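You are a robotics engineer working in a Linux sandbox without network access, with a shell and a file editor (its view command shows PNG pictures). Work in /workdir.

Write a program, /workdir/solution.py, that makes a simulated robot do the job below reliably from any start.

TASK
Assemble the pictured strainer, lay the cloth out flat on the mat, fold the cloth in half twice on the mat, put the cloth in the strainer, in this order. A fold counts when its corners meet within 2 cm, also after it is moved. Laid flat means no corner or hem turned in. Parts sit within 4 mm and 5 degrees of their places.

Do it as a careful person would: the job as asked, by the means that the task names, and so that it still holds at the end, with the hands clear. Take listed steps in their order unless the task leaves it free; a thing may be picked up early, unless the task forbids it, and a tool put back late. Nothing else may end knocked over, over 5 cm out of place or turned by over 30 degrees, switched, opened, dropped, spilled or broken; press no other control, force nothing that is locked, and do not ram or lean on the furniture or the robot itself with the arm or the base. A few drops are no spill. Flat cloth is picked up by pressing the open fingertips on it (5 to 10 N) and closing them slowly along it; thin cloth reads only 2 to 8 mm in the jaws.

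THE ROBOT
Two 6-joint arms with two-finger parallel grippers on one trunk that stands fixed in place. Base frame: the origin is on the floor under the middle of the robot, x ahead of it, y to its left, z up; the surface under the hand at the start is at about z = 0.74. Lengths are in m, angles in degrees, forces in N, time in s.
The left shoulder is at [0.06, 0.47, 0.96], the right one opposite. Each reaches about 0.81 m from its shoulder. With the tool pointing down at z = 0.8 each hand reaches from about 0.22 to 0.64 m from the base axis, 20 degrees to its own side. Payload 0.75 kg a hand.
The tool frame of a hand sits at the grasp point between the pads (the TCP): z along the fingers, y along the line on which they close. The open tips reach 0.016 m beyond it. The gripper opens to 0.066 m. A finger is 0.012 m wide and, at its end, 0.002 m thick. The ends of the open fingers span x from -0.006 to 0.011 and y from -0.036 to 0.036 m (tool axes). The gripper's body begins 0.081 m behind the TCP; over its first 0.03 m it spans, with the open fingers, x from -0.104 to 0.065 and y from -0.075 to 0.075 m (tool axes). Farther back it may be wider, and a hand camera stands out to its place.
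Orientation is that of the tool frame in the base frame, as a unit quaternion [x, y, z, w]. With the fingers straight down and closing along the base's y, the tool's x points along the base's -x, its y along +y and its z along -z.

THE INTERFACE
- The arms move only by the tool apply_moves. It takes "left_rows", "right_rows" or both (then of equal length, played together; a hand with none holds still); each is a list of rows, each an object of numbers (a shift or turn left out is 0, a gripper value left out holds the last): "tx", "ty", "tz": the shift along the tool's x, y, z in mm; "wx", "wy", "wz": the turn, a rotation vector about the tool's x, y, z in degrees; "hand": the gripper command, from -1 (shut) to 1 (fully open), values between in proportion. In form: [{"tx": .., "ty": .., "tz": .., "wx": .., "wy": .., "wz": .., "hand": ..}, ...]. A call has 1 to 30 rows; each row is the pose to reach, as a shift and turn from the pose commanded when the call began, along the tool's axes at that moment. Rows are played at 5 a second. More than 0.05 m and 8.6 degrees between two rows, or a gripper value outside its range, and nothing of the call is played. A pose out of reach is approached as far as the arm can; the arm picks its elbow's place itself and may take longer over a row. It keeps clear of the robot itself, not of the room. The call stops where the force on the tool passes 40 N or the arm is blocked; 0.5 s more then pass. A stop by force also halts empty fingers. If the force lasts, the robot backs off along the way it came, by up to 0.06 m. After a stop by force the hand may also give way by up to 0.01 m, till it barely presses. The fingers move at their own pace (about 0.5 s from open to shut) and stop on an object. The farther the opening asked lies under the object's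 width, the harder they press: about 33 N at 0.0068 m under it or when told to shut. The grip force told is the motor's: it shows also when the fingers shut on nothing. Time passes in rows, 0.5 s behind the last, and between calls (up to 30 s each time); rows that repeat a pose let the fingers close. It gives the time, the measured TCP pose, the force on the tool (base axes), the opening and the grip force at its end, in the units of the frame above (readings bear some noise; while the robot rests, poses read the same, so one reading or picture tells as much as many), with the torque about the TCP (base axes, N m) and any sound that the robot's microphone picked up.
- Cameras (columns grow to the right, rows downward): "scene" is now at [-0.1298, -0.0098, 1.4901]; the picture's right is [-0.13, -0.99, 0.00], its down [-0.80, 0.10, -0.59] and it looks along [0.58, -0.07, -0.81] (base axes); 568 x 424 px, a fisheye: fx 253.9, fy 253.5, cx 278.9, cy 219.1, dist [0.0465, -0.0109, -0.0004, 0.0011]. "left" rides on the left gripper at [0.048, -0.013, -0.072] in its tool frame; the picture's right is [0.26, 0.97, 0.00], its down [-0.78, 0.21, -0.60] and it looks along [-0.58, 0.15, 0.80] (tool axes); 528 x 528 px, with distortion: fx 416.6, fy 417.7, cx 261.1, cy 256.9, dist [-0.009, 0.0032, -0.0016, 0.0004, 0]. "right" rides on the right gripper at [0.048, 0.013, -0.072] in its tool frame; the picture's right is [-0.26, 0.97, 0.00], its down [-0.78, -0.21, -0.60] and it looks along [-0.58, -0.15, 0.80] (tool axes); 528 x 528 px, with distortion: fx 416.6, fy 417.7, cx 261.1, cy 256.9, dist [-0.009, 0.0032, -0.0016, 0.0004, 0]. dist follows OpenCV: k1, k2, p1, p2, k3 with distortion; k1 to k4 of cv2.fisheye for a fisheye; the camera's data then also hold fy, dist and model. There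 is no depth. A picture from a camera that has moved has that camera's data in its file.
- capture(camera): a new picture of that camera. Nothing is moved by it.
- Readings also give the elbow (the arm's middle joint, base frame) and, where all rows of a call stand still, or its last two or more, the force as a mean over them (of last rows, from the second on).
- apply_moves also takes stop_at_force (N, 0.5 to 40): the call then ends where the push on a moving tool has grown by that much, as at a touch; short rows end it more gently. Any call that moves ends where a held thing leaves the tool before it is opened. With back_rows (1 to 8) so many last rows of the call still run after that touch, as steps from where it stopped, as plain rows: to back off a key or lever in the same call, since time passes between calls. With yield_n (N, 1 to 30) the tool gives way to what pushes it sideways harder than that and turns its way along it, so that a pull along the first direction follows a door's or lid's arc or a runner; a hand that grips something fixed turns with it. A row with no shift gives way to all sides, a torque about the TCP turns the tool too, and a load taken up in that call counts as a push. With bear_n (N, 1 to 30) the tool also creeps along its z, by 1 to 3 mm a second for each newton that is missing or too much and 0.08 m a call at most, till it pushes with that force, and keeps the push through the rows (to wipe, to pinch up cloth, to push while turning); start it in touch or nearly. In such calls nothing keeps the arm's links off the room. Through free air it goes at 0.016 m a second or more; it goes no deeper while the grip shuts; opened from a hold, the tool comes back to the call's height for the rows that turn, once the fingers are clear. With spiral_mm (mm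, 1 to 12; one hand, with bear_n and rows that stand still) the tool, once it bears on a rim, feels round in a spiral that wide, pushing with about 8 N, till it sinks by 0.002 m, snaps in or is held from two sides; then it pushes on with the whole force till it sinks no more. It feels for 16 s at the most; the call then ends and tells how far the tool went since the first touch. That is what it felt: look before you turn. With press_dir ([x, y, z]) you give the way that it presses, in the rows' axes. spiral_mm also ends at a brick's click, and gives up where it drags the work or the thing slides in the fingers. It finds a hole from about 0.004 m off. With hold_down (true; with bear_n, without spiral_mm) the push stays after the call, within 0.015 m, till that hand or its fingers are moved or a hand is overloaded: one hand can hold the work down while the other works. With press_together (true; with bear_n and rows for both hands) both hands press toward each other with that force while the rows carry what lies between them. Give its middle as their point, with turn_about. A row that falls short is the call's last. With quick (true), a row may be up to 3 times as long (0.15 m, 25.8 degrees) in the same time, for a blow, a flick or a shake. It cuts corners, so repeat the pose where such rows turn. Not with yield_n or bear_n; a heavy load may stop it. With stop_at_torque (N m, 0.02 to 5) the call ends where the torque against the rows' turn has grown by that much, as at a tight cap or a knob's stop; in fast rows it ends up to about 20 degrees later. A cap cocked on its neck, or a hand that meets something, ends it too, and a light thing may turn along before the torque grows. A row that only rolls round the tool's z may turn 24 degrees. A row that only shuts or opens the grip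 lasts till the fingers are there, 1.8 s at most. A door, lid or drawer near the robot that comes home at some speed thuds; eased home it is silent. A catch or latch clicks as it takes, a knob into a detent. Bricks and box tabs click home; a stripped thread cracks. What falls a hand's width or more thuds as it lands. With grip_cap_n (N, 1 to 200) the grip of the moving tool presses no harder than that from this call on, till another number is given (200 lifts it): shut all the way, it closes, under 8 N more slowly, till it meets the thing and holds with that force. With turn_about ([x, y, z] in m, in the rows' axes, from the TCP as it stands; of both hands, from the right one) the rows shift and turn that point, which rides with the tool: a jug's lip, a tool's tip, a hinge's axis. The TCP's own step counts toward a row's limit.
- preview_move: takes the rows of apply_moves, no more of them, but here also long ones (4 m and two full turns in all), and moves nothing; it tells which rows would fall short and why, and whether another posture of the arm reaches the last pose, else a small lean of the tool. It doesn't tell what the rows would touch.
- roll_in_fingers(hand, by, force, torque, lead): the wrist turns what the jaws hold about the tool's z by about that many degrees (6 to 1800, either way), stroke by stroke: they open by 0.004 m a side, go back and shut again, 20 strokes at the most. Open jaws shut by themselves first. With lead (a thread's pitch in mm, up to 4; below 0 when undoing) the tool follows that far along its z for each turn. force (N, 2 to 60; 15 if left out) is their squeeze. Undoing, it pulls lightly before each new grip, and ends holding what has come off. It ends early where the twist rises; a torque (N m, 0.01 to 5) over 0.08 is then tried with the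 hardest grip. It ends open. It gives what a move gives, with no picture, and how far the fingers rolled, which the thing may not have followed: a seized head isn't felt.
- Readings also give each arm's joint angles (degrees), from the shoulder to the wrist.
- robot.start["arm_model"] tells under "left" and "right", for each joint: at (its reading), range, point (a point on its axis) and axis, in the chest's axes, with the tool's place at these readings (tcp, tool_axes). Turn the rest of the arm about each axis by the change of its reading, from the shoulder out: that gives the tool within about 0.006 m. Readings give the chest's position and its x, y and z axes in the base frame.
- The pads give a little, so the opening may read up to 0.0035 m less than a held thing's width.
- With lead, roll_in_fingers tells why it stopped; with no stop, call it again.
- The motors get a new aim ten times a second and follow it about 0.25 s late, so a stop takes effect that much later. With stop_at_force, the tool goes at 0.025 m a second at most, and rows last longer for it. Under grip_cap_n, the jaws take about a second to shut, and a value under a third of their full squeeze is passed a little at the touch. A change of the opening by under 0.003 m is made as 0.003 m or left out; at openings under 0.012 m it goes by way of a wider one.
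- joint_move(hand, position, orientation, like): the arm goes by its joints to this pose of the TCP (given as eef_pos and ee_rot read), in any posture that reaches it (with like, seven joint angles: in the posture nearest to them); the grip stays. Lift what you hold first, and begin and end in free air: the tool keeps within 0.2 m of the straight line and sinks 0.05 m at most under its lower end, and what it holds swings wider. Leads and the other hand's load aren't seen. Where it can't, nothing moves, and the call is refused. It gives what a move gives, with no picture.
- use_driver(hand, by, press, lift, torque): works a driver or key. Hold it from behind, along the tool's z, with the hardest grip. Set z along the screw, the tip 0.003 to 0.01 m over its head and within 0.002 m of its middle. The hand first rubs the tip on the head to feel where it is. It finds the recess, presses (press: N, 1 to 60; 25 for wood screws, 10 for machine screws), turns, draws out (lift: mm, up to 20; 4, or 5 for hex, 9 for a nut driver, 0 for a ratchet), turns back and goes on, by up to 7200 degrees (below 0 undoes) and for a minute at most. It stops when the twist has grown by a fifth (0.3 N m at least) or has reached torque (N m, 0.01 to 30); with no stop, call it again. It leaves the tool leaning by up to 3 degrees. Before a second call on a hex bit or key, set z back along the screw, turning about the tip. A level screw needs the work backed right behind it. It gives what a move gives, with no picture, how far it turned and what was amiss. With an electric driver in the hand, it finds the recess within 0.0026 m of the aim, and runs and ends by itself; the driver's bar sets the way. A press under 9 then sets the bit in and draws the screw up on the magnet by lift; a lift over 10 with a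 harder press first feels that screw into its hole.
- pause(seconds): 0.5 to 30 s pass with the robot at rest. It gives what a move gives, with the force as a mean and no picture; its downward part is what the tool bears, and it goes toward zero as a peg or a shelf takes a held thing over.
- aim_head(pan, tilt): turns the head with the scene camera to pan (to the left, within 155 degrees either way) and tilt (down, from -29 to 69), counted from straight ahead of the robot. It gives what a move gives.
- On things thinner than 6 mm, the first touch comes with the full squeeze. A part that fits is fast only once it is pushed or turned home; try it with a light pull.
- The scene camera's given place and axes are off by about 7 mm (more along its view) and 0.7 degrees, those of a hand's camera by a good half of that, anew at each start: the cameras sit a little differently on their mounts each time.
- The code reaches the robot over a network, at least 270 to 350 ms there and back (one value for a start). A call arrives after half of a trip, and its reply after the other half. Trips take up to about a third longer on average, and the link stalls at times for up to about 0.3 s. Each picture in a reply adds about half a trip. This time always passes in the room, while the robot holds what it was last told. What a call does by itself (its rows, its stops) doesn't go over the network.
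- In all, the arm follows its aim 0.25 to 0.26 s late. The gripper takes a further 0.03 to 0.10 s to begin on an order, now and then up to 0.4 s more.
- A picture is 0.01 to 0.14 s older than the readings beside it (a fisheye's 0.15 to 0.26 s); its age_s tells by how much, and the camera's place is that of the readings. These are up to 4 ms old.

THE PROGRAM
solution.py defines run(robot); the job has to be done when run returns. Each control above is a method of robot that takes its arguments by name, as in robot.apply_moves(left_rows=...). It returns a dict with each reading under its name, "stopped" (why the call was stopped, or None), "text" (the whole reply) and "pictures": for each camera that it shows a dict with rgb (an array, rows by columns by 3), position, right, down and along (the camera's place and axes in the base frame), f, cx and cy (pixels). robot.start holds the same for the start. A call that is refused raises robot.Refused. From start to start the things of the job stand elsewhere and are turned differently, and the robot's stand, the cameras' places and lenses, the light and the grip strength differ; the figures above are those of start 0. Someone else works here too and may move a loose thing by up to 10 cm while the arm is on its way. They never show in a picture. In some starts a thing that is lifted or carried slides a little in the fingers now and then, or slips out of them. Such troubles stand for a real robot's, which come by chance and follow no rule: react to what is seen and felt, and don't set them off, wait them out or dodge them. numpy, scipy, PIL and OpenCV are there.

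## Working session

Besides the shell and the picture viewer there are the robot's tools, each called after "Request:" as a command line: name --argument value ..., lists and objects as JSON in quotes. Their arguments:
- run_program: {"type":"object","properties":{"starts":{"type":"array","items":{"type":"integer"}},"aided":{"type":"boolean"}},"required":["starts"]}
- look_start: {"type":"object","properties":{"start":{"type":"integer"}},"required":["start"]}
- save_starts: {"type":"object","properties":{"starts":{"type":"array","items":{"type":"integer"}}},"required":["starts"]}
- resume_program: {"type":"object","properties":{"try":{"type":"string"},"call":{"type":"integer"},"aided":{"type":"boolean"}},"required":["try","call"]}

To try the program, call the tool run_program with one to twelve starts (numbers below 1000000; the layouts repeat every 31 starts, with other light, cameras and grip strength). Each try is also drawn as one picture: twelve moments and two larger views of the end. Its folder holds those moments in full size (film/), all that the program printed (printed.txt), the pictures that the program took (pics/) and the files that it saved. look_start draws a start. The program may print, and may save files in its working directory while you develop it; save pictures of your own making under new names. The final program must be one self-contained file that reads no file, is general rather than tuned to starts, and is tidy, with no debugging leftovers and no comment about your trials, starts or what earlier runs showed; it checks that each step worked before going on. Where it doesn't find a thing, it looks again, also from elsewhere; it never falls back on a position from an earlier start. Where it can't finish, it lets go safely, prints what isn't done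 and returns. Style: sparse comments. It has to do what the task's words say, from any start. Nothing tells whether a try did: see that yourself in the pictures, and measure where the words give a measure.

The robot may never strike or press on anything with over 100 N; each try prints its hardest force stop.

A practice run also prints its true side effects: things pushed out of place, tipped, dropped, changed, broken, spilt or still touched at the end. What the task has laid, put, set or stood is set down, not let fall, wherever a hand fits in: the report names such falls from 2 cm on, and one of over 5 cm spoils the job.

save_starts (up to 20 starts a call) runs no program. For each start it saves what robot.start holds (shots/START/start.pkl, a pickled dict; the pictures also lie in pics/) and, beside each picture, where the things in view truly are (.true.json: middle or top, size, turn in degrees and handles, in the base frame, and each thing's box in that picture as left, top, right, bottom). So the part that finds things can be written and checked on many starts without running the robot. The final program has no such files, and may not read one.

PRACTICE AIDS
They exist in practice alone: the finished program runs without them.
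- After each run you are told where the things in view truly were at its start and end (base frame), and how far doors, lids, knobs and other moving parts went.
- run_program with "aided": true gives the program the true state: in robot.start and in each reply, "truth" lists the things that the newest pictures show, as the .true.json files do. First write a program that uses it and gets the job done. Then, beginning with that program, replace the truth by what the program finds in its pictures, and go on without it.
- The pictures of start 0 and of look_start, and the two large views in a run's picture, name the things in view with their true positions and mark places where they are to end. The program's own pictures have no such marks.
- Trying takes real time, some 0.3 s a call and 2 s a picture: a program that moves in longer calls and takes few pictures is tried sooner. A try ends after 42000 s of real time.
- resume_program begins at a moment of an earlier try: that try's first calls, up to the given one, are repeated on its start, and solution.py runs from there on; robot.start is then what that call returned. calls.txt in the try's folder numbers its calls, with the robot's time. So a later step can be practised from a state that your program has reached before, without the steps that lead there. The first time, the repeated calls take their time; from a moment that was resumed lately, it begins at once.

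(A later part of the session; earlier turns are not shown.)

```bash
cd /workdir && wc -l src/*.py && cat src/78_fold.py
```

```text
   212 src/10_core.py
   143 src/15_shapes.py
   378 src/20_arm.py
   138 src/30_calibration.py
   161 src/40_parts.py
   452 src/50_assembly.py
   181 src/60_cloth_vision.py
   355 src/70_cloth.py
   285 src/75_spread.py
   401 src/78_fold.py
   261 src/85_dbg.py
    39 src/90_main.py
  3006 total


# ---------------------------------------------------------------- folding and stowing the cloth

HALF_SIDE, PLEAT = 0.138, 0.015
# Layers are clamped from the side. A fold is reached where it overhangs the mat's near edge, open layers through a tent.
OVERHANG, TENT, INSET = 0.021, 0.045, 0.03
TWO_LAYERS, FOUR_LAYERS = 0.002, 0.003
# The lower fingertip's way: the share of the rim still to trace, how far in from the rim, how high above the table, and the opening.
Clamp = collections.namedtuple('Clamp', 'under shut bite')
IN_TENT = Clamp([(1, -0.054, 0.049, 0.066), (1, 0.006, 0.011, 0.066), (1, 0.016, 0.007, 0.066), (0.35, 0.016, 0.007, 0.066), (0, 0.016, 0.007, 0.066)],
                [(0, 0.016 + 0.003 * s, 0.007 + 0.009 * s, 0.066 * (1 - s)) for s in (0.25, 0.5, 0.7, 0.85, 1)], 0.018)
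AT_EDGE = Clamp([(0, depth, z, 0.05) for depth, z in ((-0.03, 0.008), (-0.016, 0.003), (-0.006, 0.0016), (0.009, 0.0016), (0.014, 0.006), (0.02, 0.01))],
                [(0, 0.02, 0.01 + 0.003 * s, 0.05 * (1 - s)) for s in (0.25, 0.5, 0.7, 0.85, 1)], 0.004)
# Lean, pitch and skew of a hand that reaches in from its side.
ATTITUDES = np.array(list(itertools.product(range(10, 61, 5), range(-20, 41, 5), range(-45, 46, 5))), float)
STRIP_HEADING, CORNER_HEADING = 4, -42


def landing(end, way, length, drag):
    """A way for the fingertips that lays hanging cloth down so that it trails behind them."""
    s = np.linspace(0, 1, 8)[:, None]
    path = end - way * (length + drag) * (1 - s) + UP * (length - 0.004) * (1 - 0.25 * s - 0.75 * s ** 2.5)
    return [path[0] + UP * 0.03, *path]


def sideways(arm, point, roll, lean, pitch, skew):
    """The pose of a hand that reaches in from its side, with the fingers above each other, rolled over away from the robot."""
    R = spin(-arm.side * skew) @ tool_down(0, lean, -90 * arm.side) @ turn(-UP * arm.side * np.radians(roll)) @ turn([0, np.radians(pitch), 0])
    return pose(point - R[:, 2] * TIP, R)


def finger_at(arm, tip, width, roll, lean, skew):
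    """The sideways pose in which the lower fingertip is at tip."""
    T = sideways(arm, tip, roll, lean, 0, skew)
    return shifted(T, T[:3, 1] * np.sign(T[2, 1]) * (width / 2 + 0.002) + UP * 0.008 * abs(T[2, 0]))


def is_folded(sight, times, ease):
    """Whether the footprint is that of the cloth folded once or twice with its edges together, give or take ease."""
    if not sight.found:
        return False
    _, sides, stray = sight.rectangle(0.5)
    dbg('folded?', times, sight.area, np.round(sides * 1000), stray)  # DBG
    short, long = np.sort(sides).reshape(2, 2)
    if times == 1:
        return np.abs(short - 0.1375).max() < 0.0095 + ease and np.abs(long - 0.277).max() < 0.016 + ease and stray < 0.0155 + ease
    return np.abs(sides - 0.1405).max() < 0.0125 + ease and stray < 0.0135 + ease


class Laundry(Spreading):
    def __init__(self, rig, mat, sieve):
        super().__init__(rig, mat, sieve)
        # The strip lies as far from the strainer as the right hand reaches.
        y = self.middle[1]
        self.strip_y = y + max(-0.03 - 0.22 * y, -0.05) + (spin(STRIP_HEADING) @ [SIDE / 2, SIDE / 4, 0])[1]
        # Where the free corners of the folded cloth were left.
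        self.loose = None
        self.last_seen = None

    def see(self, place, radius):
        self.last_seen = self.find(place, radius)
        dbg_layers('seen', self)  # DBG
        return self.last_seen

    def find_strainer(self):
        rig, known = self.rig, self.sieve
        for lean in (-18, 0):
            views = rig.look_at(rig.right, known[:3, 3] + UP * 0.036, 0, lean, 0.38, -0.2)
            seen = find_sieve(views, known[:3, 3], known[2, 3]) if views else None
            if seen is not None:
                dbg('strainer', mm(difference(seen, known)))  # DBG
                self.note_strainer(pose(seen[:3, 3], spin(wrap(heading(seen[:, 0]) - heading(known[:, 0]), 90)) @ known[:3, :3]))
                return True
        return False

    def edge_x(self, y):
        return apply(self.mat, [-MAT_HALF, y - self.middle[1], 0])[0]

    # ------------------------------------------------------------ clamping

    def clamp_route(self, arm, rim, inward, clamp, wanted=0, entry=np.zeros(3), roll=0):
        """Poses that slide the lower finger under the rim, from an entry beside it, and bring the other down on it; also the hand's skew."""
        for lean, skew in sorted(itertools.product((55, 50, 45, 40), range(0, 31, 5)), key=lambda a: abs(a[1] - wanted) - 3 * a[0]):
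            poses = [finger_at(arm, at(rim + entry * share, TABLE + z) + inward * depth, width, roll * share, lean, skew)
                     for share, depth, z, width in clamp.under + clamp.shut]
            poses.insert(0, shifted(poses[0], [0.01, 0.03 * arm.side, 0.89 - tips(poses[0])[2]]))
            if all(arm.reach(T, margin=2) is not None and self.crowding(T) < 0.9 for T in poses):
                dbg('clamp', arm.name, lean, skew, tips(poses[-1]))  # DBG
                return poses, skew
        raise Failed('the hands do not reach the cloth\'s rim')

    def squeeze(self, arm, route, marks):
        path = self.rig.lines({arm: route}, 0.05)[arm]
        return self.rig.play({arm: path}, {arm: np.interp(np.linspace(0, len(marks) - 1, len(path)), range(len(marks)), [mark[3] for mark in marks])})

    def back_out(self, arm, route, clamp):
        self.rig.holding = [other for other in self.rig.holding if other is not arm]
        self.squeeze(arm, route[-2:len(clamp.under) - 1:-1], clamp.shut[-2::-1] + clamp.under[-1:])
        self.rig.move(arm, shifted(route[len(clamp.under)], [0, 0.045 * arm.side, 0.004]), step=0.012)

    def clamp(self, arm, route, clamp, least):
        """Shut on the rim that lies on the lower finger. A hand that reads less than all layers lets go and backs out again."""
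        dbg_layers('under', self); DBG['pics_on'] and self.rig.look(arm)  # DBG
        done = self.squeeze(arm, route[-len(clamp.shut):], clamp.shut) and arm.width > least
        dbg_layers('clamped', self); dbg_bite(self, arm); DBG['pics_on'] and self.rig.look(arm)  # DBG
        if done:
            self.rig.holding.append(arm)
        else:
            self.back_out(arm, route, clamp)
        return done

    def tent_grip(self, pinch, route):
        """The left hand's poses before and after the pinch, leaning out of the way of the right hand's route."""
        left = self.rig.left
        for _, T, end in sorted((option for flip in (90, -90) for option in self.grips(left, pinch, flip)), key=lambda option: option[0]):
            if T[1, 2] < -0.38 and all(hand_gap(shifted(end, UP * z), S) > 0.003 for z, S in zip((TENT, TENT, 0), route[2:])) and self.way_up({left: T}):
                dbg('tent', int(norm(upright(T)[0])), np.round(T[:3, 0], 1), [hand_gap(shifted(end, UP * z), S) for z, S in zip((TENT, TENT, 0), route[2:])])  # DBG
                return T, end
        raise Failed('the hands do not reach the cloth\'s corner')

    def clamp_in_tent(self, pinch, route, least):
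        """The left hand pinches and lifts all layers and spreads them again once the right one's finger is under them, on its way to the corner."""
        rig, (left, right) = self.rig, self.rig.arms
        T, end = self.tent_grip(pinch, route)
        if not self.pinch({left: pinch}, {left: T}, tries=1):
            return False
        dbg_layers('pinched', self)  # DBG
        done = left.width > P.get('pleat', 0.0028)
        if done:
            rig.move(left, shifted(end, UP * TENT), step=0.01)
            rig.go({right: route[0]})
            dbg_layers('lifted', self)  # DBG
            rig.follow({right: route[1:2]}, 0.02); DBG['pics_on'] and rig.look(right)  # DBG
            done = self.has_cloth() and rig.follow({right: route[1:3]}, 0.015)
            rig.settle([right], 0.0015, 0.7, 2)
            done = done and self.creep({right: route[3:4]})
            dbg_layers('entered', self); DBG['pics_on'] and rig.look(right)  # DBG
            done = done and self.creep({right: route[4:5], left: [shifted(end, UP * 0.015)]})
            dbg_layers('traced', self); DBG['pics_on'] and rig.look(right)  # DBG
        self.gather({left: pinch._replace(opening=0, gap=pinch.opening, slide=-pinch.slide)}, {left: end})
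        dbg_layers('spread', self)  # DBG
        rig.holding = []
        done = done and self.creep({right: route[5:6]}) and self.clamp(right, route, IN_TENT, least)
        rig.move(left, shifted(left.tool(), UP * 0.003))
        self.withdraw([left])
        dbg_layers('handed', self)  # DBG
        return done

    def clamp_at_edge(self, route):
        """A finger that rubs on the table tries again higher, one that gets no cloth deeper."""
        rig, left, shift = self.rig, self.rig.left, np.zeros(3)
        rig.go({left: route[0]}, AT_EDGE.under[0][3])
        for _ in range(4):
            poses = [shifted(T, shift) for T in route]
            rig.follow({left: poses[1:2]}, 0.02)
            rig.settle([left], 0.0015, 0.7, 2)
            if not self.creep({left: poses[2:len(AT_EDGE.under) + 1]}):
                shift = shift + UP * 0.001
            elif self.clamp(left, poses, AT_EDGE, FIRM):
                return True
            else:
                shift = shift - self.mat[:3, 1] * 0.007
        rig.follow({left: route[:1]}, 0.02)
        return False

    def unclamp(self, routes):
        """Open a little on the way to the first poses, draw the fingers out to the second, and rise through the rest."""
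        rig = self.rig
        dbg_layers('laid', self); DBG['pics_on'] and rig.look(list(routes)[0])  # DBG
        rig.holding = []
        paths = rig.lines(part(routes, 0, 1), 0.003)
        rig.play(paths, {arm: np.linspace(0, 0.016, len(path) + 1)[1:] for arm, path in paths.items()})
        dbg_layers('opened', self)  # DBG
        rig.follow(part(routes, 1, 2), 0.008)
        dbg_layers('left', self)  # DBG
        rig.follow(part(routes, 2), 0.018)
        dbg_layers('released', self)  # DBG

    # ------------------------------------------------------------ first fold

    def fold_once(self, sight, strip):
        """Lift the cloth by a pleat in each hand, so that both halves hang, and lay it down with the fold toward the robot."""
        rig, quad = self.rig, sight.rectangle()[0]
        ends = [near + unit(far - near) * min(norm(far - near) / 2, HALF_SIDE) for near, far in (quad[[0, 3]], quad[[1, 2]])]
        along, middle = unit(ends[0] - ends[1]), np.mean(ends, 0)
        pinches = {arm: Pinch(end - along * arm.side * 0.025, heading(along) + 90, 0.04) for arm, end in zip(rig.arms, ends)}
        path = landing(strip - AWAY * (SIDE / 4 - PLEAT) + UP * 0.009, -AWAY, HALF_SIDE - PLEAT, 0.025)
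        path = [middle + UP * 0.04, *np.linspace(at(middle, path[0][2]), path[0], 4), *path[1:]]
        swings = np.clip((np.arange(len(path)) - 1) / 3, 0, 1) * wrap(90 - heading(along))
        routes = {arm: [p + spin(s) @ (pinch.spot - middle) for p, s in zip(path, swings)] for arm, pinch in pinches.items()}
        turns = dict.fromkeys(pinches, swings)
        poses = self.choose(pinches, routes, turns)[1]
        if not poses:
            raise Failed('the hands do not reach across the cloth')
        dbg_mark(self, quad)  # DBG
        if not (self.pinch(pinches, poses) and self.carry(part(routes, 0, 2), step=0.018) and self.carry(part(routes, 2, 5), part(turns, 2, 5), 0.018)):
            return False
        rig.rest(0.8)
        dbg_layers('lifted', self)  # DBG
        return self.lay(part(routes, 5), -AWAY, SWEEP)

    # ------------------------------------------------------------ second fold

    def strip_errors(self, quad):
        """How far the strip must be shifted and turned to lie along x, with the fold to the left and its near end at the mat's edge."""
        middle = quad.mean(0)
        lengthwise = max(quad[0] + quad[3] - quad[1] - quad[2], quad[2] + quad[3] - quad[0] - quad[1], key=norm) / 2
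        swing = (STRIP_HEADING - heading(lengthwise) + 135) % 180 - 135
        return at([self.edge_x(self.strip_y) + 0.001 + norm(lengthwise) / 2, self.strip_y] - middle[:2], 0), swing

    def turn_strip(self, sight):
        quad = sight.quad()
        middle, (shift, swing) = quad.mean(0), self.strip_errors(quad)
        along = toward(STRIP_HEADING - swing)
        offset = along * 0.075 + spin(90) @ along * 0.025
        inside = AWAY * 0.035 * min(1, abs(swing) / 45)
        count = int(abs(swing) / 15) + 2
        middles = np.r_[np.linspace(middle, middle + shift + inside, count), [middle + shift + inside / 2, middle + shift]]
        dbg('turn strip', mm(shift), swing)  # DBG
        return self.draw({self.rig.left: middle + offset, self.rig.right: middle - offset}, middles, np.r_[np.linspace(0, swing, count), swing, swing])

    def rolling_route(self, arm, points, rolls, leans, skews, joints):
        """Poses through the points, as near to the wanted attitudes as the arm and the strainer allow."""
        poses, attitude = [], np.array([leans[0], 0, skews[0]])
        for point, roll, lean, skew in zip(points, rolls, leans, skews):
            costs = np.abs(ATTITUDES - [lean, 0, skew]).sum(1) + ((ATTITUDES - attitude) ** 2).sum(1) / 25
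            for attitude in ATTITUDES[np.argsort(costs)[:700]]:
                T = sideways(arm, point, roll, *attitude)
                q = arm.reach(T, margin=2) if self.crowding(T) < 0.7 else None
                if q is not None and q[4] > 0.3 and np.abs(q - joints).max() < 1.3:
                    break
            else:
                dbg('no side pose', arm.name, point, roll)  # DBG
                return None
            dbg('side', arm.name, point, int(roll), attitude, np.degrees(q).round()) if os.environ.get('LEGS') else None  # DBG
            poses, joints = poses + [T], q
        return poses

    def turnover(self, arm, start, skew, corner, along, inset, bite):
        """Poses that roll the clamped corner over and lay it on the far one, and then take the hand away."""
        first, last = tips(start), at(corner - along * inset + spin(-90 * arm.side) @ along * bite, MAT_TOP + 0.016)
        s = np.array([0.08, 0.18, 0.3, 0.42, 0.54, 0.66, 0.78, 0.9, 1])
        arc = first + (last - first) * s[:, None] + np.sin(np.pi * s)[:, None] * UP * 0.095
        away = last + [(0, arm.side * y, z) for y, z in ((-0.003, 0.005), (bite + 0.008, 0.006), (bite + 0.014, 0.03), (bite + 0.014, 0.07), (bite + 0.014, 0.11))]
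        for roll in (180, 165, 150):
            rolls = roll * np.r_[s + 0.08 * np.sin(2 * np.pi * s), 1, 1, 0.9, 0.8, 0.7]
            leans, skews = [60] * 7 + [55, 50, 50, 50, 45, 40, 35], skew - 2 * (skew + heading(along) * arm.side) * np.r_[s, [1] * 5]
            route = self.rolling_route(arm, np.r_[arc, away], rolls, leans, skews, arm.reach(start, margin=0))
            if route:
                dbg('turnover', arm.name, roll, int(heading(route[-6][:3, 2])), int(norm(upright(route[-6])[0])), last)  # DBG
                return route
        raise Failed('the hands do not reach across the cloth')

    def clamp_fold(self, middle, length, skew):
        """While the right hand holds its corner, clamp the other one. Returns the routes that turn both over."""
        rig, sight = self.rig, self.look(middle, 0.17)
        if not sight.found:
            return None
        quad = sight.quad()
        fold, rim = unit(quad[3] - quad[0]), unit(quad[2] - quad[1])
        near = quad[3] - fold * length
        inset = self.edge_x(near[1]) - 0.008 - near[0]
        dbg('pulled', mm(quad - [self.edge_x(0), self.middle[1], 0])[:, :2].tolist(), inset); dbg_cloth('pulled', self)  # DBG
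        route, left_skew = self.clamp_route(rig.left, near + fold * inset, -self.mat[:3, 1], AT_EDGE)
        routes = {rig.left: self.turnover(rig.left, route[-1], left_skew, quad[3], fold, inset, AT_EDGE.bite),
                  rig.right: self.turnover(rig.right, rig.right.tool(rig.right.goal), skew, quad[2], rim, INSET, IN_TENT.bite)}
        return routes if inset > 0.002 and self.clamp_at_edge(route) else None

    def fold_again(self, sight, least):
        """Clamp the strip's open near corner, pull the other over the mat's edge and clamp it too, and lay both on the far ones."""
        rig, right, quad, routes = self.rig, self.rig.right, sight.quad(), None
        along = unit(quad[2] - quad[1])
        inward = spin(90) @ along
        clamp, skew = self.clamp_route(right, quad[1] + along * INSET, inward, IN_TENT, 10, along * (P.get('s', 0.11) - 0.008 - INSET), -P.get('roll', 30))
        pinch = Pinch(quad[1] + along * P.get('s', 0.11) + inward * P.get('inset', 0.035), heading(along), P.get('opening', 0.044), press=P.get('press', 6))
        if not self.clamp_in_tent(pinch, clamp, least):
            return False
        pull = -AWAY * max(0, quad[0][0] - self.edge_x(quad[0][1]) + OVERHANG) / 0.8
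        rig.move(right, shifted(clamp[-1], pull), step=0.006)
        with contextlib.suppress(Failed):
            routes = self.clamp_fold(sight.middle + pull, norm(quad[3] - quad[0]), skew)
        if not routes:
            self.back_out(right, [shifted(T, pull) for T in clamp], IN_TENT)
        if not (routes and rig.follow(part(routes, 0, -5), 0.014)):
            return False
        rig.settle(rig.arms, 0.002, 1, 2)
        self.unclamp(part(routes, -5))
        return True

    def pat(self, sight):
        """Press the stack of free corners down."""
        quad = sight.quad()
        outward = unit(quad[2] - quad.mean(0))
        stroke = Pinch(quad[2] - outward * 0.02, heading(outward), 0, slack=90, press=5)
        return self.smooth({min(self.rig.arms, key=lambda arm: norm(arm.shoulder - quad[2])): stroke}, 0.013)

    def fold_twice(self, sight, ease):
        """Returns the sight of the folded cloth, or None if it has to be laid flat again."""
        strip = self.place - AWAY * 0.03
        done = self.attempt(self.fold_once, sight, strip)
        sight = self.see(strip, 0.17 if done else 0.19)
        self.loose = sight.quad()[3] if done else None
        tolerance = 1
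        for _ in range(7):
            if not is_folded(sight, 1, ease):
                break
            shift, swing = self.strip_errors(sight.quad())
            dbg('strip errors', mm(shift), swing)  # DBG
            if max(abs(shift[0]) / 0.006, abs(shift[1]) / 0.012, abs(swing) / 4) < tolerance:
                done, tolerance = self.attempt(self.fold_again, sight, TWO_LAYERS - ease / 20), 0.5
                sight = self.see(sight.middle + AWAY * 0.068, 0.12) if done else self.see(sight.middle, 0.17)
            else:
                self.attempt(self.turn_strip, sight)
                sight, tolerance = self.see(sight.middle + shift, 0.17), max(tolerance, 0.75) + 0.25
            self.loose, ease = sight.quad()[2], max(ease, 0.003)
        if sight.area > 0.36:
            return None
        self.attempt(self.pat, sight)
        return self.see(sight.middle, 0.12)

    # ------------------------------------------------------------ stowing

    def sliding_route(self, arm, spot, place, swing, yaw):
        """Cost and poses that draw the open fingertips from the spot to the place, turning them by swing."""
        poses, cost, lean, joints = [], 0, 0, None
        for share in np.linspace(0, 1, 3 + int(abs(swing) / 25)):
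            for lean in sorted(range(-28, 29, 4), key=lambda a: abs(a) + 0.5 * abs(a - lean)):
                T = standing(at(spot + (place - spot) * share ** 2, MAT_TOP + 0.004), tool_down(yaw + swing * share, lean), 0)
                q = arm.reach(T, margin=3)
                if q is not None and (joints is None or np.abs(q - joints).max() < 1) and self.crowding(T) < 0.5:
                    break
            else:
                return np.inf, arm, None
            poses, cost, joints = poses + [T], cost + abs(lean), q
        return cost, arm, poses

    def slide(self, spot, place, swing):
        options = (self.sliding_route(arm, spot, place, swing, yaw) for arm in self.rig.arms for yaw in range(0, 360, 20))
        for cost, arm, poses in sorted(options, key=lambda option: option[0]):
            if poses and self.way_up({arm: poses[0]}) and self.way_up({arm: poses[-1]}):
                dbg('slide', arm.name, cost, spot, place, swing)  # DBG
                return self.drag({arm: poses}, FULL_OPEN)
        raise Failed('the hands do not reach across the cloth')

    def way_into_sieve(self, start, skew):
        """Poses that lay the cloth, hanging from near its far right corner, into the sieve, and then take the hand away."""
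        arm, first, bite = self.rig.right, tips(start), IN_TENT.bite
        held = spin(wrap(heading(self.sieve[:, 0]), 90)) @ [SIDE / 4 - INSET, bite - SIDE / 4, 0]
        path = landing(self.sieve[:3, 3] + held + UP * (MESH_HEIGHT + 0.018), unit(held), 0.157, 0.015)
        points = [first + [0, 0.005, 0.03], first + [-0.02, 0.03, 0.12], at(first + [-0.03, 0.045, 0], path[0][2]), path[0] + UP * 0.02, *path[1:]]
        points += [path[-1] + (0, y, z) for y, z in ((0.002, 0.004), (-bite - 0.004, 0.016), (-bite - 0.01, 0.04), (-bite - 0.01, 0.11))]
        route = self.rolling_route(arm, points, [0] * len(points), [50, 45] + [40] * (len(points) - 2), [skew] * len(points), arm.reach(start, margin=0))
        if not route:
            raise Failed('the hand does not reach into the strainer')
        return route

    def lift_into_sieve(self, sight, least):
        """Clamp the stack of free corners, and lay the cloth that hangs from it into the sieve."""
        rig, arm, quad = self.rig, self.rig.right, sight.quad()
        along = unit(quad[1] - quad[2])
        rim, inward = quad[2] + along * INSET, spin(-90) @ along
        pinch = Pinch(quad[1] - along * 0.03 + inward * 0.03, heading(-along), 0.044, 0.02)
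        clamp, skew = self.clamp_route(arm, rim, inward, IN_TENT, 0, quad[1] - along * 0.036 - rim, 25)
        routes = {arm: self.way_into_sieve(clamp[-1], skew)}
        dbg('leans', [int(norm(upright(T)[0])) for T in routes[arm]], int(heading(routes[arm][-5][:3, 2])))  # DBG
        if not self.clamp_in_tent(pinch, clamp, least):
            return False
        rig.park(rig.left)
        if not rig.follow(part(routes, 0, 4), 0.018):
            return False
        rig.rest(0.8)
        dbg_layers('hung', self); DBG['pics_on'] and rig.look()  # DBG
        if not (self.has_cloth() and rig.follow(part(routes, 4, -4), 0.016) and self.has_cloth()):
            return False
        self.unclamp(part(routes, -4))
        return True

    def stow(self, sight, ease):
        """Turn the folded cloth's free corners to the right hand and lift it by them into the sieve. True if it was let go there."""
        for _ in range(7):
            quad = sight.quad()
            middle, self.loose = quad.mean(0), min(quad, key=lambda p: norm(p - self.loose))
            if not is_folded(sight, 2, ease):
                return False
            swing = wrap(CORNER_HEADING - heading(self.loose - middle))
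            place, ease = at([0.465, self.strip_y], MAT_TOP), max(ease, 0.003)
            dbg('packet errors', mm(place - middle), swing)  # DBG
            if abs(swing) < 12 and norm(place - middle) < 0.025:
                if self.attempt(self.lift_into_sieve, sight, FOUR_LAYERS - ease / 20):
                    return True
                place = middle
            elif self.attempt(self.slide, middle, place, swing):
                self.loose = place + spin(swing) @ (self.loose - middle)
            sight = self.see(place, 0.12)
        return False

    def lies_in_sieve(self):
        sight = self.see(self.sieve[:3, 3], 0.12)
        dbg('in sieve', square_distance(self.sieve, sight.outline).max(), sight.area, is_folded(sight, 2, 0))  # DBG
        return square_distance(self.sieve, sight.outline).max() < 0.108 and 0.19 < sight.area < 0.34
```

```bash
cd /workdir && cat src/70_cloth.py
```

```text
# ---------------------------------------------------------------- handling the cloth

PRESS = 6.0
EMPTY = 0.0007
FIRM = 0.0014
LEANS = np.array([np.zeros(3)] + [toward(way) * size for size in range(4, 62, 4) for way in range(0, 360, 30)])
# The open fingertips close along a heading and meet at the spot, while the hand slides that way by so much.
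# Slack is how far the heading may be changed; another try is made so much farther along it.
Pinch = collections.namedtuple('Pinch', 'spot closing opening slide slack creep press gap', defaults=(0, 0, 0, PRESS, 0))
# Letting go: the hands' lean, how far they open, how far they then sweep on, and how far they rise while opening.
Release = collections.namedtuple('Release', 'lean opening sweep lift')
PLAIN, LOW, SWEEP = Release(0, 0.03, 0, 0), Release(0, 0.04, 0, -0.007), Release(30, 0.016, 0.028, 0.005)


def upright(T):
    """A tool's lean, as a rotation vector in degrees, and its orientation without it."""
    lean = unit(np.cross(T[:3, 2], UP)) * np.degrees(np.arccos(min(1, -T[2, 2])))
    return lean, turn(-np.radians(lean)) @ T[:3, :3]


def pairings(options):
    """Choices of one (cost, poses...) for each arm in which the arms keep apart: their costs and first poses, cheapest first."""
    for choice in sorted(itertools.product(*options.values()), key=lambda c: sum(option[0] for option in c)):
        poses = {arm: option[1] for arm, option in zip(options, choice)}
        if len(choice) == 1 or (all(hand_gap(A, B) > 0.011 for A, B in zip(choice[0][1:], choice[1][1:]))
                                and arm_gap({arm: arm.reach(T, margin=-3) for arm, T in poses.items()}) > 0.008):
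            yield sum(option[0] for option in choice), poses


def together(options):
    return next(pairings(options), (np.inf, None))


def part(routes, first, end=None):
    return {arm: route[first:end] for arm, route in routes.items()}


def stage(routes, index):
    return {arm: route[index] for arm, route in routes.items()}


def standing(point, R, opening):
    """The pose in which the lowest edge of the fingertips is as high as the point below their middle."""
    return pose(point + UP * (0.006 * abs(R[2, 0]) + opening / 2 * abs(R[2, 1])) - R[:, 2] * TIP, R)


class Handling:
    """Looking at, pinching, carrying and releasing cloth with one hand or both."""

    def __init__(self, rig, mat, sieve):
        self.rig, self.mat = rig, mat
        self.middle = mat[:3, 3]
        self.note_strainer(sieve)

    def note_strainer(self, sieve):
        dish = sieve @ inverse(SIEVE_SEAT)
        self.sieve = sieve
        self.obstacles = [(DISH, dish), (SIEVE, sieve)] + [(RAIL, dish @ seat) for seat in RAIL_SEATS]

    def ground(self, p):
        if square_distance(self.sieve, p) < 0.101:
            return self.sieve[2, 3] + MESH_HEIGHT
        return MAT_TOP if square_distance(self.mat, p) < MAT_HALF else TABLE

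    def crowding(self, T):
        """A cost for a hand close to the strainer, the table or what stands behind the mat; infinite if too close."""
        body = apply(T, HAND.points)
        low = body[body[:, 2] < 0.85]
        room = body[body[:, 0] > 0.22, 2].min(initial=1) - MAT_TOP + 0.005
        if len(low):
            room = min([room] + [shape.distance(S, low) for shape, S in self.obstacles])
        behind = body[body[:, 1] < self.middle[1] + 0.3] - self.middle
        beyond = (behind[:, 0] - MAT_HALF - 0.15 * behind[:, 2]).max(initial=0)
        return np.inf if room < 0.003 else 100 * (max(0, 0.012 - room) + beyond)

    # ------------------------------------------------------------ looking

    def viewpoints(self, arm, centre, radius, yaws):
        """Costs and poses from which the hand camera sees a circle on the table, steeply and whole."""
        marks = centre + np.array([toward(way) * radius * size for way in range(0, 360, 30) for size in (0.6, 1)])
        found = []
        for yaw, lean, row in itertools.product(yaws, range(-18, 31, 6), (-0.2, -0.1, 0)):
            T = arm.viewpoint(centre, tool_down(yaw, lean), 0.12 + 1.7 * radius, row)
            if T[2, 3] > SAFE_HEIGHT + 0.05 and arm.reach(T, margin=4) is not None:
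                own = apply(inverse(T @ arm.mount), marks)
                seen = View.sample(~arm.fingers, own[:, :2] / own[:, 2:] * arm.lens[0] + arm.lens[1])
                found.append((lean / 20 + 10 * (1 - seen.mean()) + self.crowding(T), T))
        return sorted(found, key=lambda option: option[0])[:20]

    def look(self, centre, radius=0.19):
        """Two pictures of the cloth's place: one from each free hand, or both from the hand that gets there."""
        centre = at(centre, self.ground(centre))
        options = {arm: self.viewpoints(arm, centre, radius, arm.bearing(centre) * np.array([1, 0.6, 0.2]))
                   for arm in self.rig.arms if arm not in self.rig.holding}
        options = {arm: found for arm, found in options.items() if found}
        if len(options) == 2 and abs(centre[1]) < 0.2 and together(options)[1]:
            self.rig.go(together(options)[1])
            return Sight([self.rig.look(arm) for arm in options], centre)
        views = []
        for arm in sorted(options, key=lambda arm: options[arm][0][0] - arm.side * centre[1] * 10)[:1]:
            turned = [] if self.rig.holding else -arm.side * np.array([55, 43])
            for found in (options[arm], self.viewpoints(arm, centre, radius, turned)):
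                for _, T in found[:1]:
                    self.rig.go({arm: T})
                    views.append(self.rig.look(arm))
        if not views:
            raise Failed('no hand camera gets to see the cloth')
        return Sight(views, centre)

    def find(self, guess=None, radius=0.19):
        """A sight of the whole cloth."""
        def places():
            if guess is not None:
                yield guess
            self.rig.park()
            yield from cloth_places(self.rig.look())
            yield from (self.middle + [dx, dy, 0] for dx, dy in ((0.08, 0.33), (0, 0), (-0.05, -0.325), (0, 0.55)))

        for place in places():
            with contextlib.suppress(Failed):
                sight = self.look(place, radius)
                if sight.found and not sight.whole:
                    sight = self.look(sight.middle, 0.22)
                if sight.found:
                    return sight
        raise Failed('the cloth was not found')

    # ------------------------------------------------------------ planning

    def grips(self, arm, pinch, flip):
        """Costs and tool poses for the pinch, with the hand camera on one side of the closing line."""
        found, others = [], [other.tool(other.goal) for other in self.rig.holding]
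        for swerve, lean in itertools.product(np.arange(-pinch.slack, pinch.slack + 1, 15), range(-44, 45, 4)):
            closing = pinch.closing + swerve
            end = standing(at(pinch.spot, self.ground(pinch.spot)), tool_down(closing + flip, lean), pinch.opening)
            T = shifted(end, -toward(pinch.closing) * pinch.slide)
            if all(arm.reach(S, margin=2) is not None for S in (T, backed(T, 0.05), end)) and all(hand_gap(T, S) > 0.015 for S in others):
                cost = abs(swerve) / 15 + abs(lean) / 20 + abs(wrap(closing + flip - arm.bearing(pinch.spot))) / 120 + self.crowding(T)
                found += [(cost, T, end)] * bool(cost < np.inf and self.crowding(end) < np.inf)
        return found

    def holds(self, arm, point, before, swing, lean):
        """Costs and poses with the fingertips at point that follow the pose before, turned by swing and leaned as wanted."""
        leaned, R = upright(before)
        roll = arm.reach(before, margin=-3)[5]
        twists = (0, 9, -9) if abs(roll) > 2.6 else (0,)
        costs = norm(LEANS - lean) / 10 + (norm(LEANS - leaned) / 12) ** 2
        for i, twist in itertools.product(np.argsort(costs), twists):
            S = turn(np.radians(LEANS[i])) @ spin(swing + twist) @ R
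            T = pose(point - S[:, 2] * TIP, S)
            joints = arm.reach(T, margin=2)
            if joints is not None and abs(joints[5] - roll) < 2.8 and self.crowding(T) < 2:
                yield costs[i] + abs(twist) / 10, T, nudged(before, difference(T, before) / 2)

    def plan(self, poses, routes, turns=None, lean=0):
        """Cost and routes of poses that take the fingertips through the points, turning them about the vertical by so many degrees."""
        begin = {arm: arm.reach(T, margin=-3) for arm, T in poses.items()}
        if any(q is None for q in begin.values()):
            return np.inf, None
        total, legs = 0, []
        for i in range(len(next(iter(routes.values())))):
            for count in (1, 20, 90):
                cost, leg = together({arm: list(itertools.islice(self.holds(
                    arm, np.array(routes[arm][i], float), T, np.diff(turns[arm], prepend=0)[i] if turns else 0, lean), count))
                    for arm, T in poses.items()})
                if leg:
                    break
            else:
                dbg('no leg', i, [routes[arm][i] for arm in routes]) if os.environ.get('LEGS') else None  # DBG
                return np.inf, None
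            total, poses, legs = total + cost, leg, legs + [leg]
        planned = {arm: [leg[arm] for leg in legs] for arm in poses}
        try:
            self.rig.lines(planned, 0.03, begin)
        except Failed:
            return np.inf, None
        return total / len(legs), planned

    def choose(self, pinches, routes=None, turns=None):
        """The cost and the poses of the best way to make the pinches and then follow the routes."""
        options = {(arm, flip): self.grips(arm, pinch, flip) for arm, pinch in pinches.items() for flip in (90, -90)}
        best = np.inf, None
        for flips in itertools.product((90, -90), repeat=len(pinches)):
            for cost, poses in itertools.islice(pairings({arm: options[arm, flip] for arm, flip in zip(pinches, flips)}), 0, 12, 4):
                if cost < best[0] and self.way_up(poses):
                    cost += self.plan(poses, routes, turns)[0] if routes else 0
                    best = min(best, (cost, poses), key=lambda b: b[0])
                    if cost < np.inf:
                        break
        return best

    # ------------------------------------------------------------ touching

    def way_up(self, poses, sweep=np.zeros(3)):
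        """Routes that take the hands from these poses, after a level sweep, up to a safe height."""
        routes = {}
        for arm, T in poses.items():
            p, back = tips(T) + sweep, at(-T[:3, 2], 0)
            routes[arm] = [p, p + back * 0.02 + UP * 0.035, at(p + back * 0.06, max(SAFE_HEIGHT, p[2] + 0.06))][0 if sweep.any() else 1:]
        return self.plan(poses, routes)[1]

    def come_down(self, poses, ends, openings):
        """Bring the hands from above, the way they would leave the poses, to the ends; a hand that has no part makes room."""
        rig, above = self.rig, self.way_up(poses)
        if not above:
            raise Failed('the hands do not get down to the cloth')
        if len(poses) + len(rig.holding) == 1:
            rig.park(rig.other(*poses))
        rig.go(stage(above, -1), openings)
        return rig.follow({arm: [above[arm][0], T] for arm, T in ends.items()}, 0.025)

    def pinch(self, pinches, poses, least=FIRM, tries=3, most=FULL_OPEN):
        """Come down on the cloth and pinch it; a hand that gets too little tries again, wider. True if every hand holds some.

        A hand that reads more than most has caught several layers: it tries again, narrower.
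        """
        rig, arms = self.rig, list(poses)
        self.come_down(poses, {arm: backed(T, 0.016) for arm, T in poses.items()}, {arm: pinches[arm].opening for arm in arms})
        rig.holding += arms
        for left in reversed(range(tries)):
            if rig.stopped or not self.gather(pinches, poses):
                return False
            if max(arm.width for arm in arms) > most:
                wider, most = -0.012, FULL_OPEN
            else:
                wider, arms = 0.012, [arm for arm in arms if arm.width < least]
            if not arms or not left:
                break
            pinches = {arm: pinches[arm]._replace(spot=pinches[arm].spot + toward(pinches[arm].closing) * pinches[arm].creep,
                                                  opening=min(pinches[arm].opening + wider, FULL_OPEN)) for arm in arms}
            poses = {arm: shifted(poses[arm], toward(pinches[arm].closing) * pinches[arm].creep) for arm in arms}
            rig.follow({arm: [shifted(arm.tool(arm.goal), UP * 0.004)] for arm in arms}, widths=dict.fromkeys(arms, 0.02))
            rig.follow({arm: [backed(T, 0.016)] for arm, T in poses.items()}, 0.008, widths={arm: pinches[arm].opening for arm in arms})
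        return self.has_cloth()

    def smooth(self, strokes, height):
        """Stroke outward over a corner with each shut hand, at that height, press it down and draw it on by the stroke's slide."""
        poses = self.choose(strokes)[1]
        if not poses:
            raise Failed('the hands do not reach the cloth\'s corners')
        begin = {arm: shifted(T, UP * height - toward(strokes[arm].closing) * 0.03) for arm, T in poses.items()}
        done = (self.come_down(begin, begin, 0.0) and self.rig.follow({arm: [shifted(T, UP * height)] for arm, T in poses.items()}, 0.008)
                and self.gather(strokes, poses))
        self.withdraw(list(poses))
        return done

    def creep(self, routes):
        """Follow the routes in short moves, taking out after each what the joints have lagged."""
        paths = self.rig.lines(routes, 0.0075)
        for i in range(len(next(iter(paths.values())))):
            if not self.rig.play(part(paths, i, i + 1), stop_at_force=25):
                return False
            dbg('creep', [(mm(difference(arm.tool(), arm.tool(arm.goal)))[:3].tolist(), dbg_lower_tip(arm)) for arm in paths])  # DBG
            for arm in paths:
                arm.bias = arm.bias + 0.7 * np.clip(arm.goal - arm.q, -0.02, 0.02)
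        return True

    def drag(self, routes, opening):
        """Press the fingertips on the cloth at the first poses and draw it through the others, making up for the arms' lag."""
        rig, arms, begin = self.rig, list(routes), stage(routes, 0)
        done = self.come_down(begin, {arm: shifted(T, UP * 0.016) for arm, T in begin.items()}, opening)
        rig.settle(arms, 0.002, 1, 2)
        lead = dict.fromkeys(arms, np.zeros(3))
        for i in [*range(len(routes[arms[0]])), -1]:
            poses = stage(routes, i)
            done = done and rig.follow({arm: [shifted(T, lead[arm])] for arm, T in poses.items()}, 0.008, forces=dict.fromkeys(arms, -4.5 * UP))
            lead = {arm: np.clip(lead[arm] + 0.5 * at(tips(T) - tips(arm.tool()), 0), -0.015, 0.015) for arm, T in poses.items()}
            dbg('drawn', i, [(mm(tips(arm.tool()) - tips(T)).tolist(), last_force(arm)) for arm, T in poses.items()]); dbg_layers('D', self)  # DBG
        rig.follow({arm: [shifted(arm.tool(), UP * z) for z in (0.002, 0.02)] for arm in arms}, 0.01)
        self.withdraw(arms)
        return done

    def draw(self, spots, middles, swings):
        """Draw the cloth with a shut hand on each spot, so that its middle passes through the points, turned by the swings."""
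        pinches = {arm: Pinch(spot, heading(spot - middles[0]), 0, slack=90) for arm, spot in spots.items()}
        points = {arm: [at(p + spin(s) @ (spot - middles[0]), MAT_TOP + 0.008) for p, s in zip(middles[1:], swings[1:])] for arm, spot in spots.items()}
        turns = dict.fromkeys(spots, swings[1:])
        poses = self.choose(pinches, points, turns)[1]
        if not poses:
            raise Failed('the hands do not reach across the cloth')
        routes = self.plan(poses, points, turns)[1]
        dbg('draw', [[int(norm(upright(T)[0])) for T in [poses[arm]] + route] for arm, route in routes.items()])  # DBG
        return self.drag({arm: [standing(at(tips(T), MAT_TOP + 0.002), T[:3, :3], 0.004) for T in [poses[arm]] + route] for arm, route in routes.items()}, 0.0)

    def gather(self, pinches, poses):
        """Press the open fingertips down and close them slowly."""
        rig, arms = self.rig, list(poses)
        rig.settle(arms, 0.002, 1, 2)
        if not rig.follow({arm: [shifted(T, -UP * 0.001)] for arm, T in poses.items()}, 0.006):
            return False
        rig.play({arm: [arm.goal] * 2 for arm in arms}, None, {arm: np.outer([0.5, 1], -pinches[arm].press * UP) for arm in arms})
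        dbg('pressed', [(arm.name, mm(difference(arm.tool(), T)), last_force(arm), np.round(T[:3, 0], 1), int(norm(upright(T)[0]))) for arm, T in poses.items()])  # DBG
        shares = np.linspace(0, 1, 6)[1:]
        slides = {arm: toward(pinches[arm].closing) * pinches[arm].slide for arm in arms}
        routes = {arm: [shifted(T, slides[arm] * s) for s in shares] for arm, T in poses.items()}
        forces = {arm: 50 * slides[arm] - pinches[arm].press * UP for arm in arms}
        widths = {arm: pinch.opening + (pinch.gap - pinch.opening) * shares for arm, pinch in pinches.items()}
        done = rig.play(rig.lines(routes, 0.05), widths, forces)
        if not done and 'left the tool' in rig.stopped:
            # A first wrinkle that slips from between the fingers ends the call early.
            done = rig.follow(part(routes, -1), widths={arm: widths[arm][-1] for arm in arms}, forces=forces)
        dbg('pinched', [(arm.name, arm.width, mm(difference(arm.tool(), routes[arm][-1]))[:3]) for arm in arms], [round(pinches[arm].opening * 1000) for arm in arms])  # DBG
        return done

    def has_cloth(self):
        return not self.rig.stopped and all(arm.width > EMPTY for arm in self.rig.holding)

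    def held_at(self):
        return {arm: tips(arm.tool(arm.goal)) for arm in self.rig.holding}

    def carry(self, routes, turns=None, step=0.025, lean=0):
        """Take the fingertips through the routes. True if the cloth is still held at the end."""
        planned = self.plan({arm: arm.tool(arm.goal) for arm in routes}, routes, turns, lean)[1]
        if not planned:
            raise Failed('the hands do not reach the cloth\'s place')
        self.rig.follow(planned, step)
        return self.has_cloth()

    def release(self, style=PLAIN, way=np.zeros(3), keep=()):
        """Open while the hands move along way, which unrolls the pinched hem, and rise. The arms in keep hold on."""
        rig = self.rig
        poses, rig.holding = {arm: arm.tool(arm.goal) for arm in rig.holding if arm not in keep}, list(keep)
        way = way * (style.sweep > 0)
        ends = self.plan(poses, {arm: [tips(T) + way * style.opening / 2 + UP * style.lift] for arm, T in poses.items()})[1]
        paths = rig.lines({arm: [nudged(T, difference(ends[arm][0] if ends else T, T) * s) for s in (1 / 3, 2 / 3, 1)] for arm, T in poses.items()}, 0.05)
        rig.play(paths, {arm: np.linspace(0, style.opening, len(path) + 1)[1:] for arm, path in paths.items()})
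        self.withdraw(list(poses), way * style.sweep)

    def withdraw(self, arms, sweep=np.zeros(3)):
        poses = {arm: arm.tool(arm.goal) for arm in arms}
        straight = {arm: [shifted(T, UP * 0.1)] for arm, T in poses.items()}
        self.rig.follow(self.way_up(poses, sweep) or self.way_up(poses) or straight, 0.018)

    def put_down(self):
        """Lower whatever the hands still hold, and let go."""
        points = self.held_at()
        with contextlib.suppress(Failed):
            if max(p[2] for p in points.values()) > MAT_TOP + 0.03:
                low = {arm: np.clip(at(p, 0), self.middle + [-0.12, -0.12, 0.02], self.middle + [0.1, 0.35, 0.02]) for arm, p in points.items()}
                self.carry({arm: [at(low[arm], p[2]), low[arm]] for arm, p in points.items()})
        self.release()

    def attempt(self, step, *arguments):
        """Run a step; what it leaves in the hands is put down. True if it came to its end."""
        done = False
        dbg_time(); dbg('STEP', step.__name__)  # DBG
        with contextlib.suppress(Failed, self.rig.robot.Refused):
            step = dbg_trouble(step)  # DBG
            done = step(*arguments)
        if self.rig.holding:
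            self.put_down()
        dbg('DONE', step.__name__, done, dbg_widths(self))  # DBG
        return done
```

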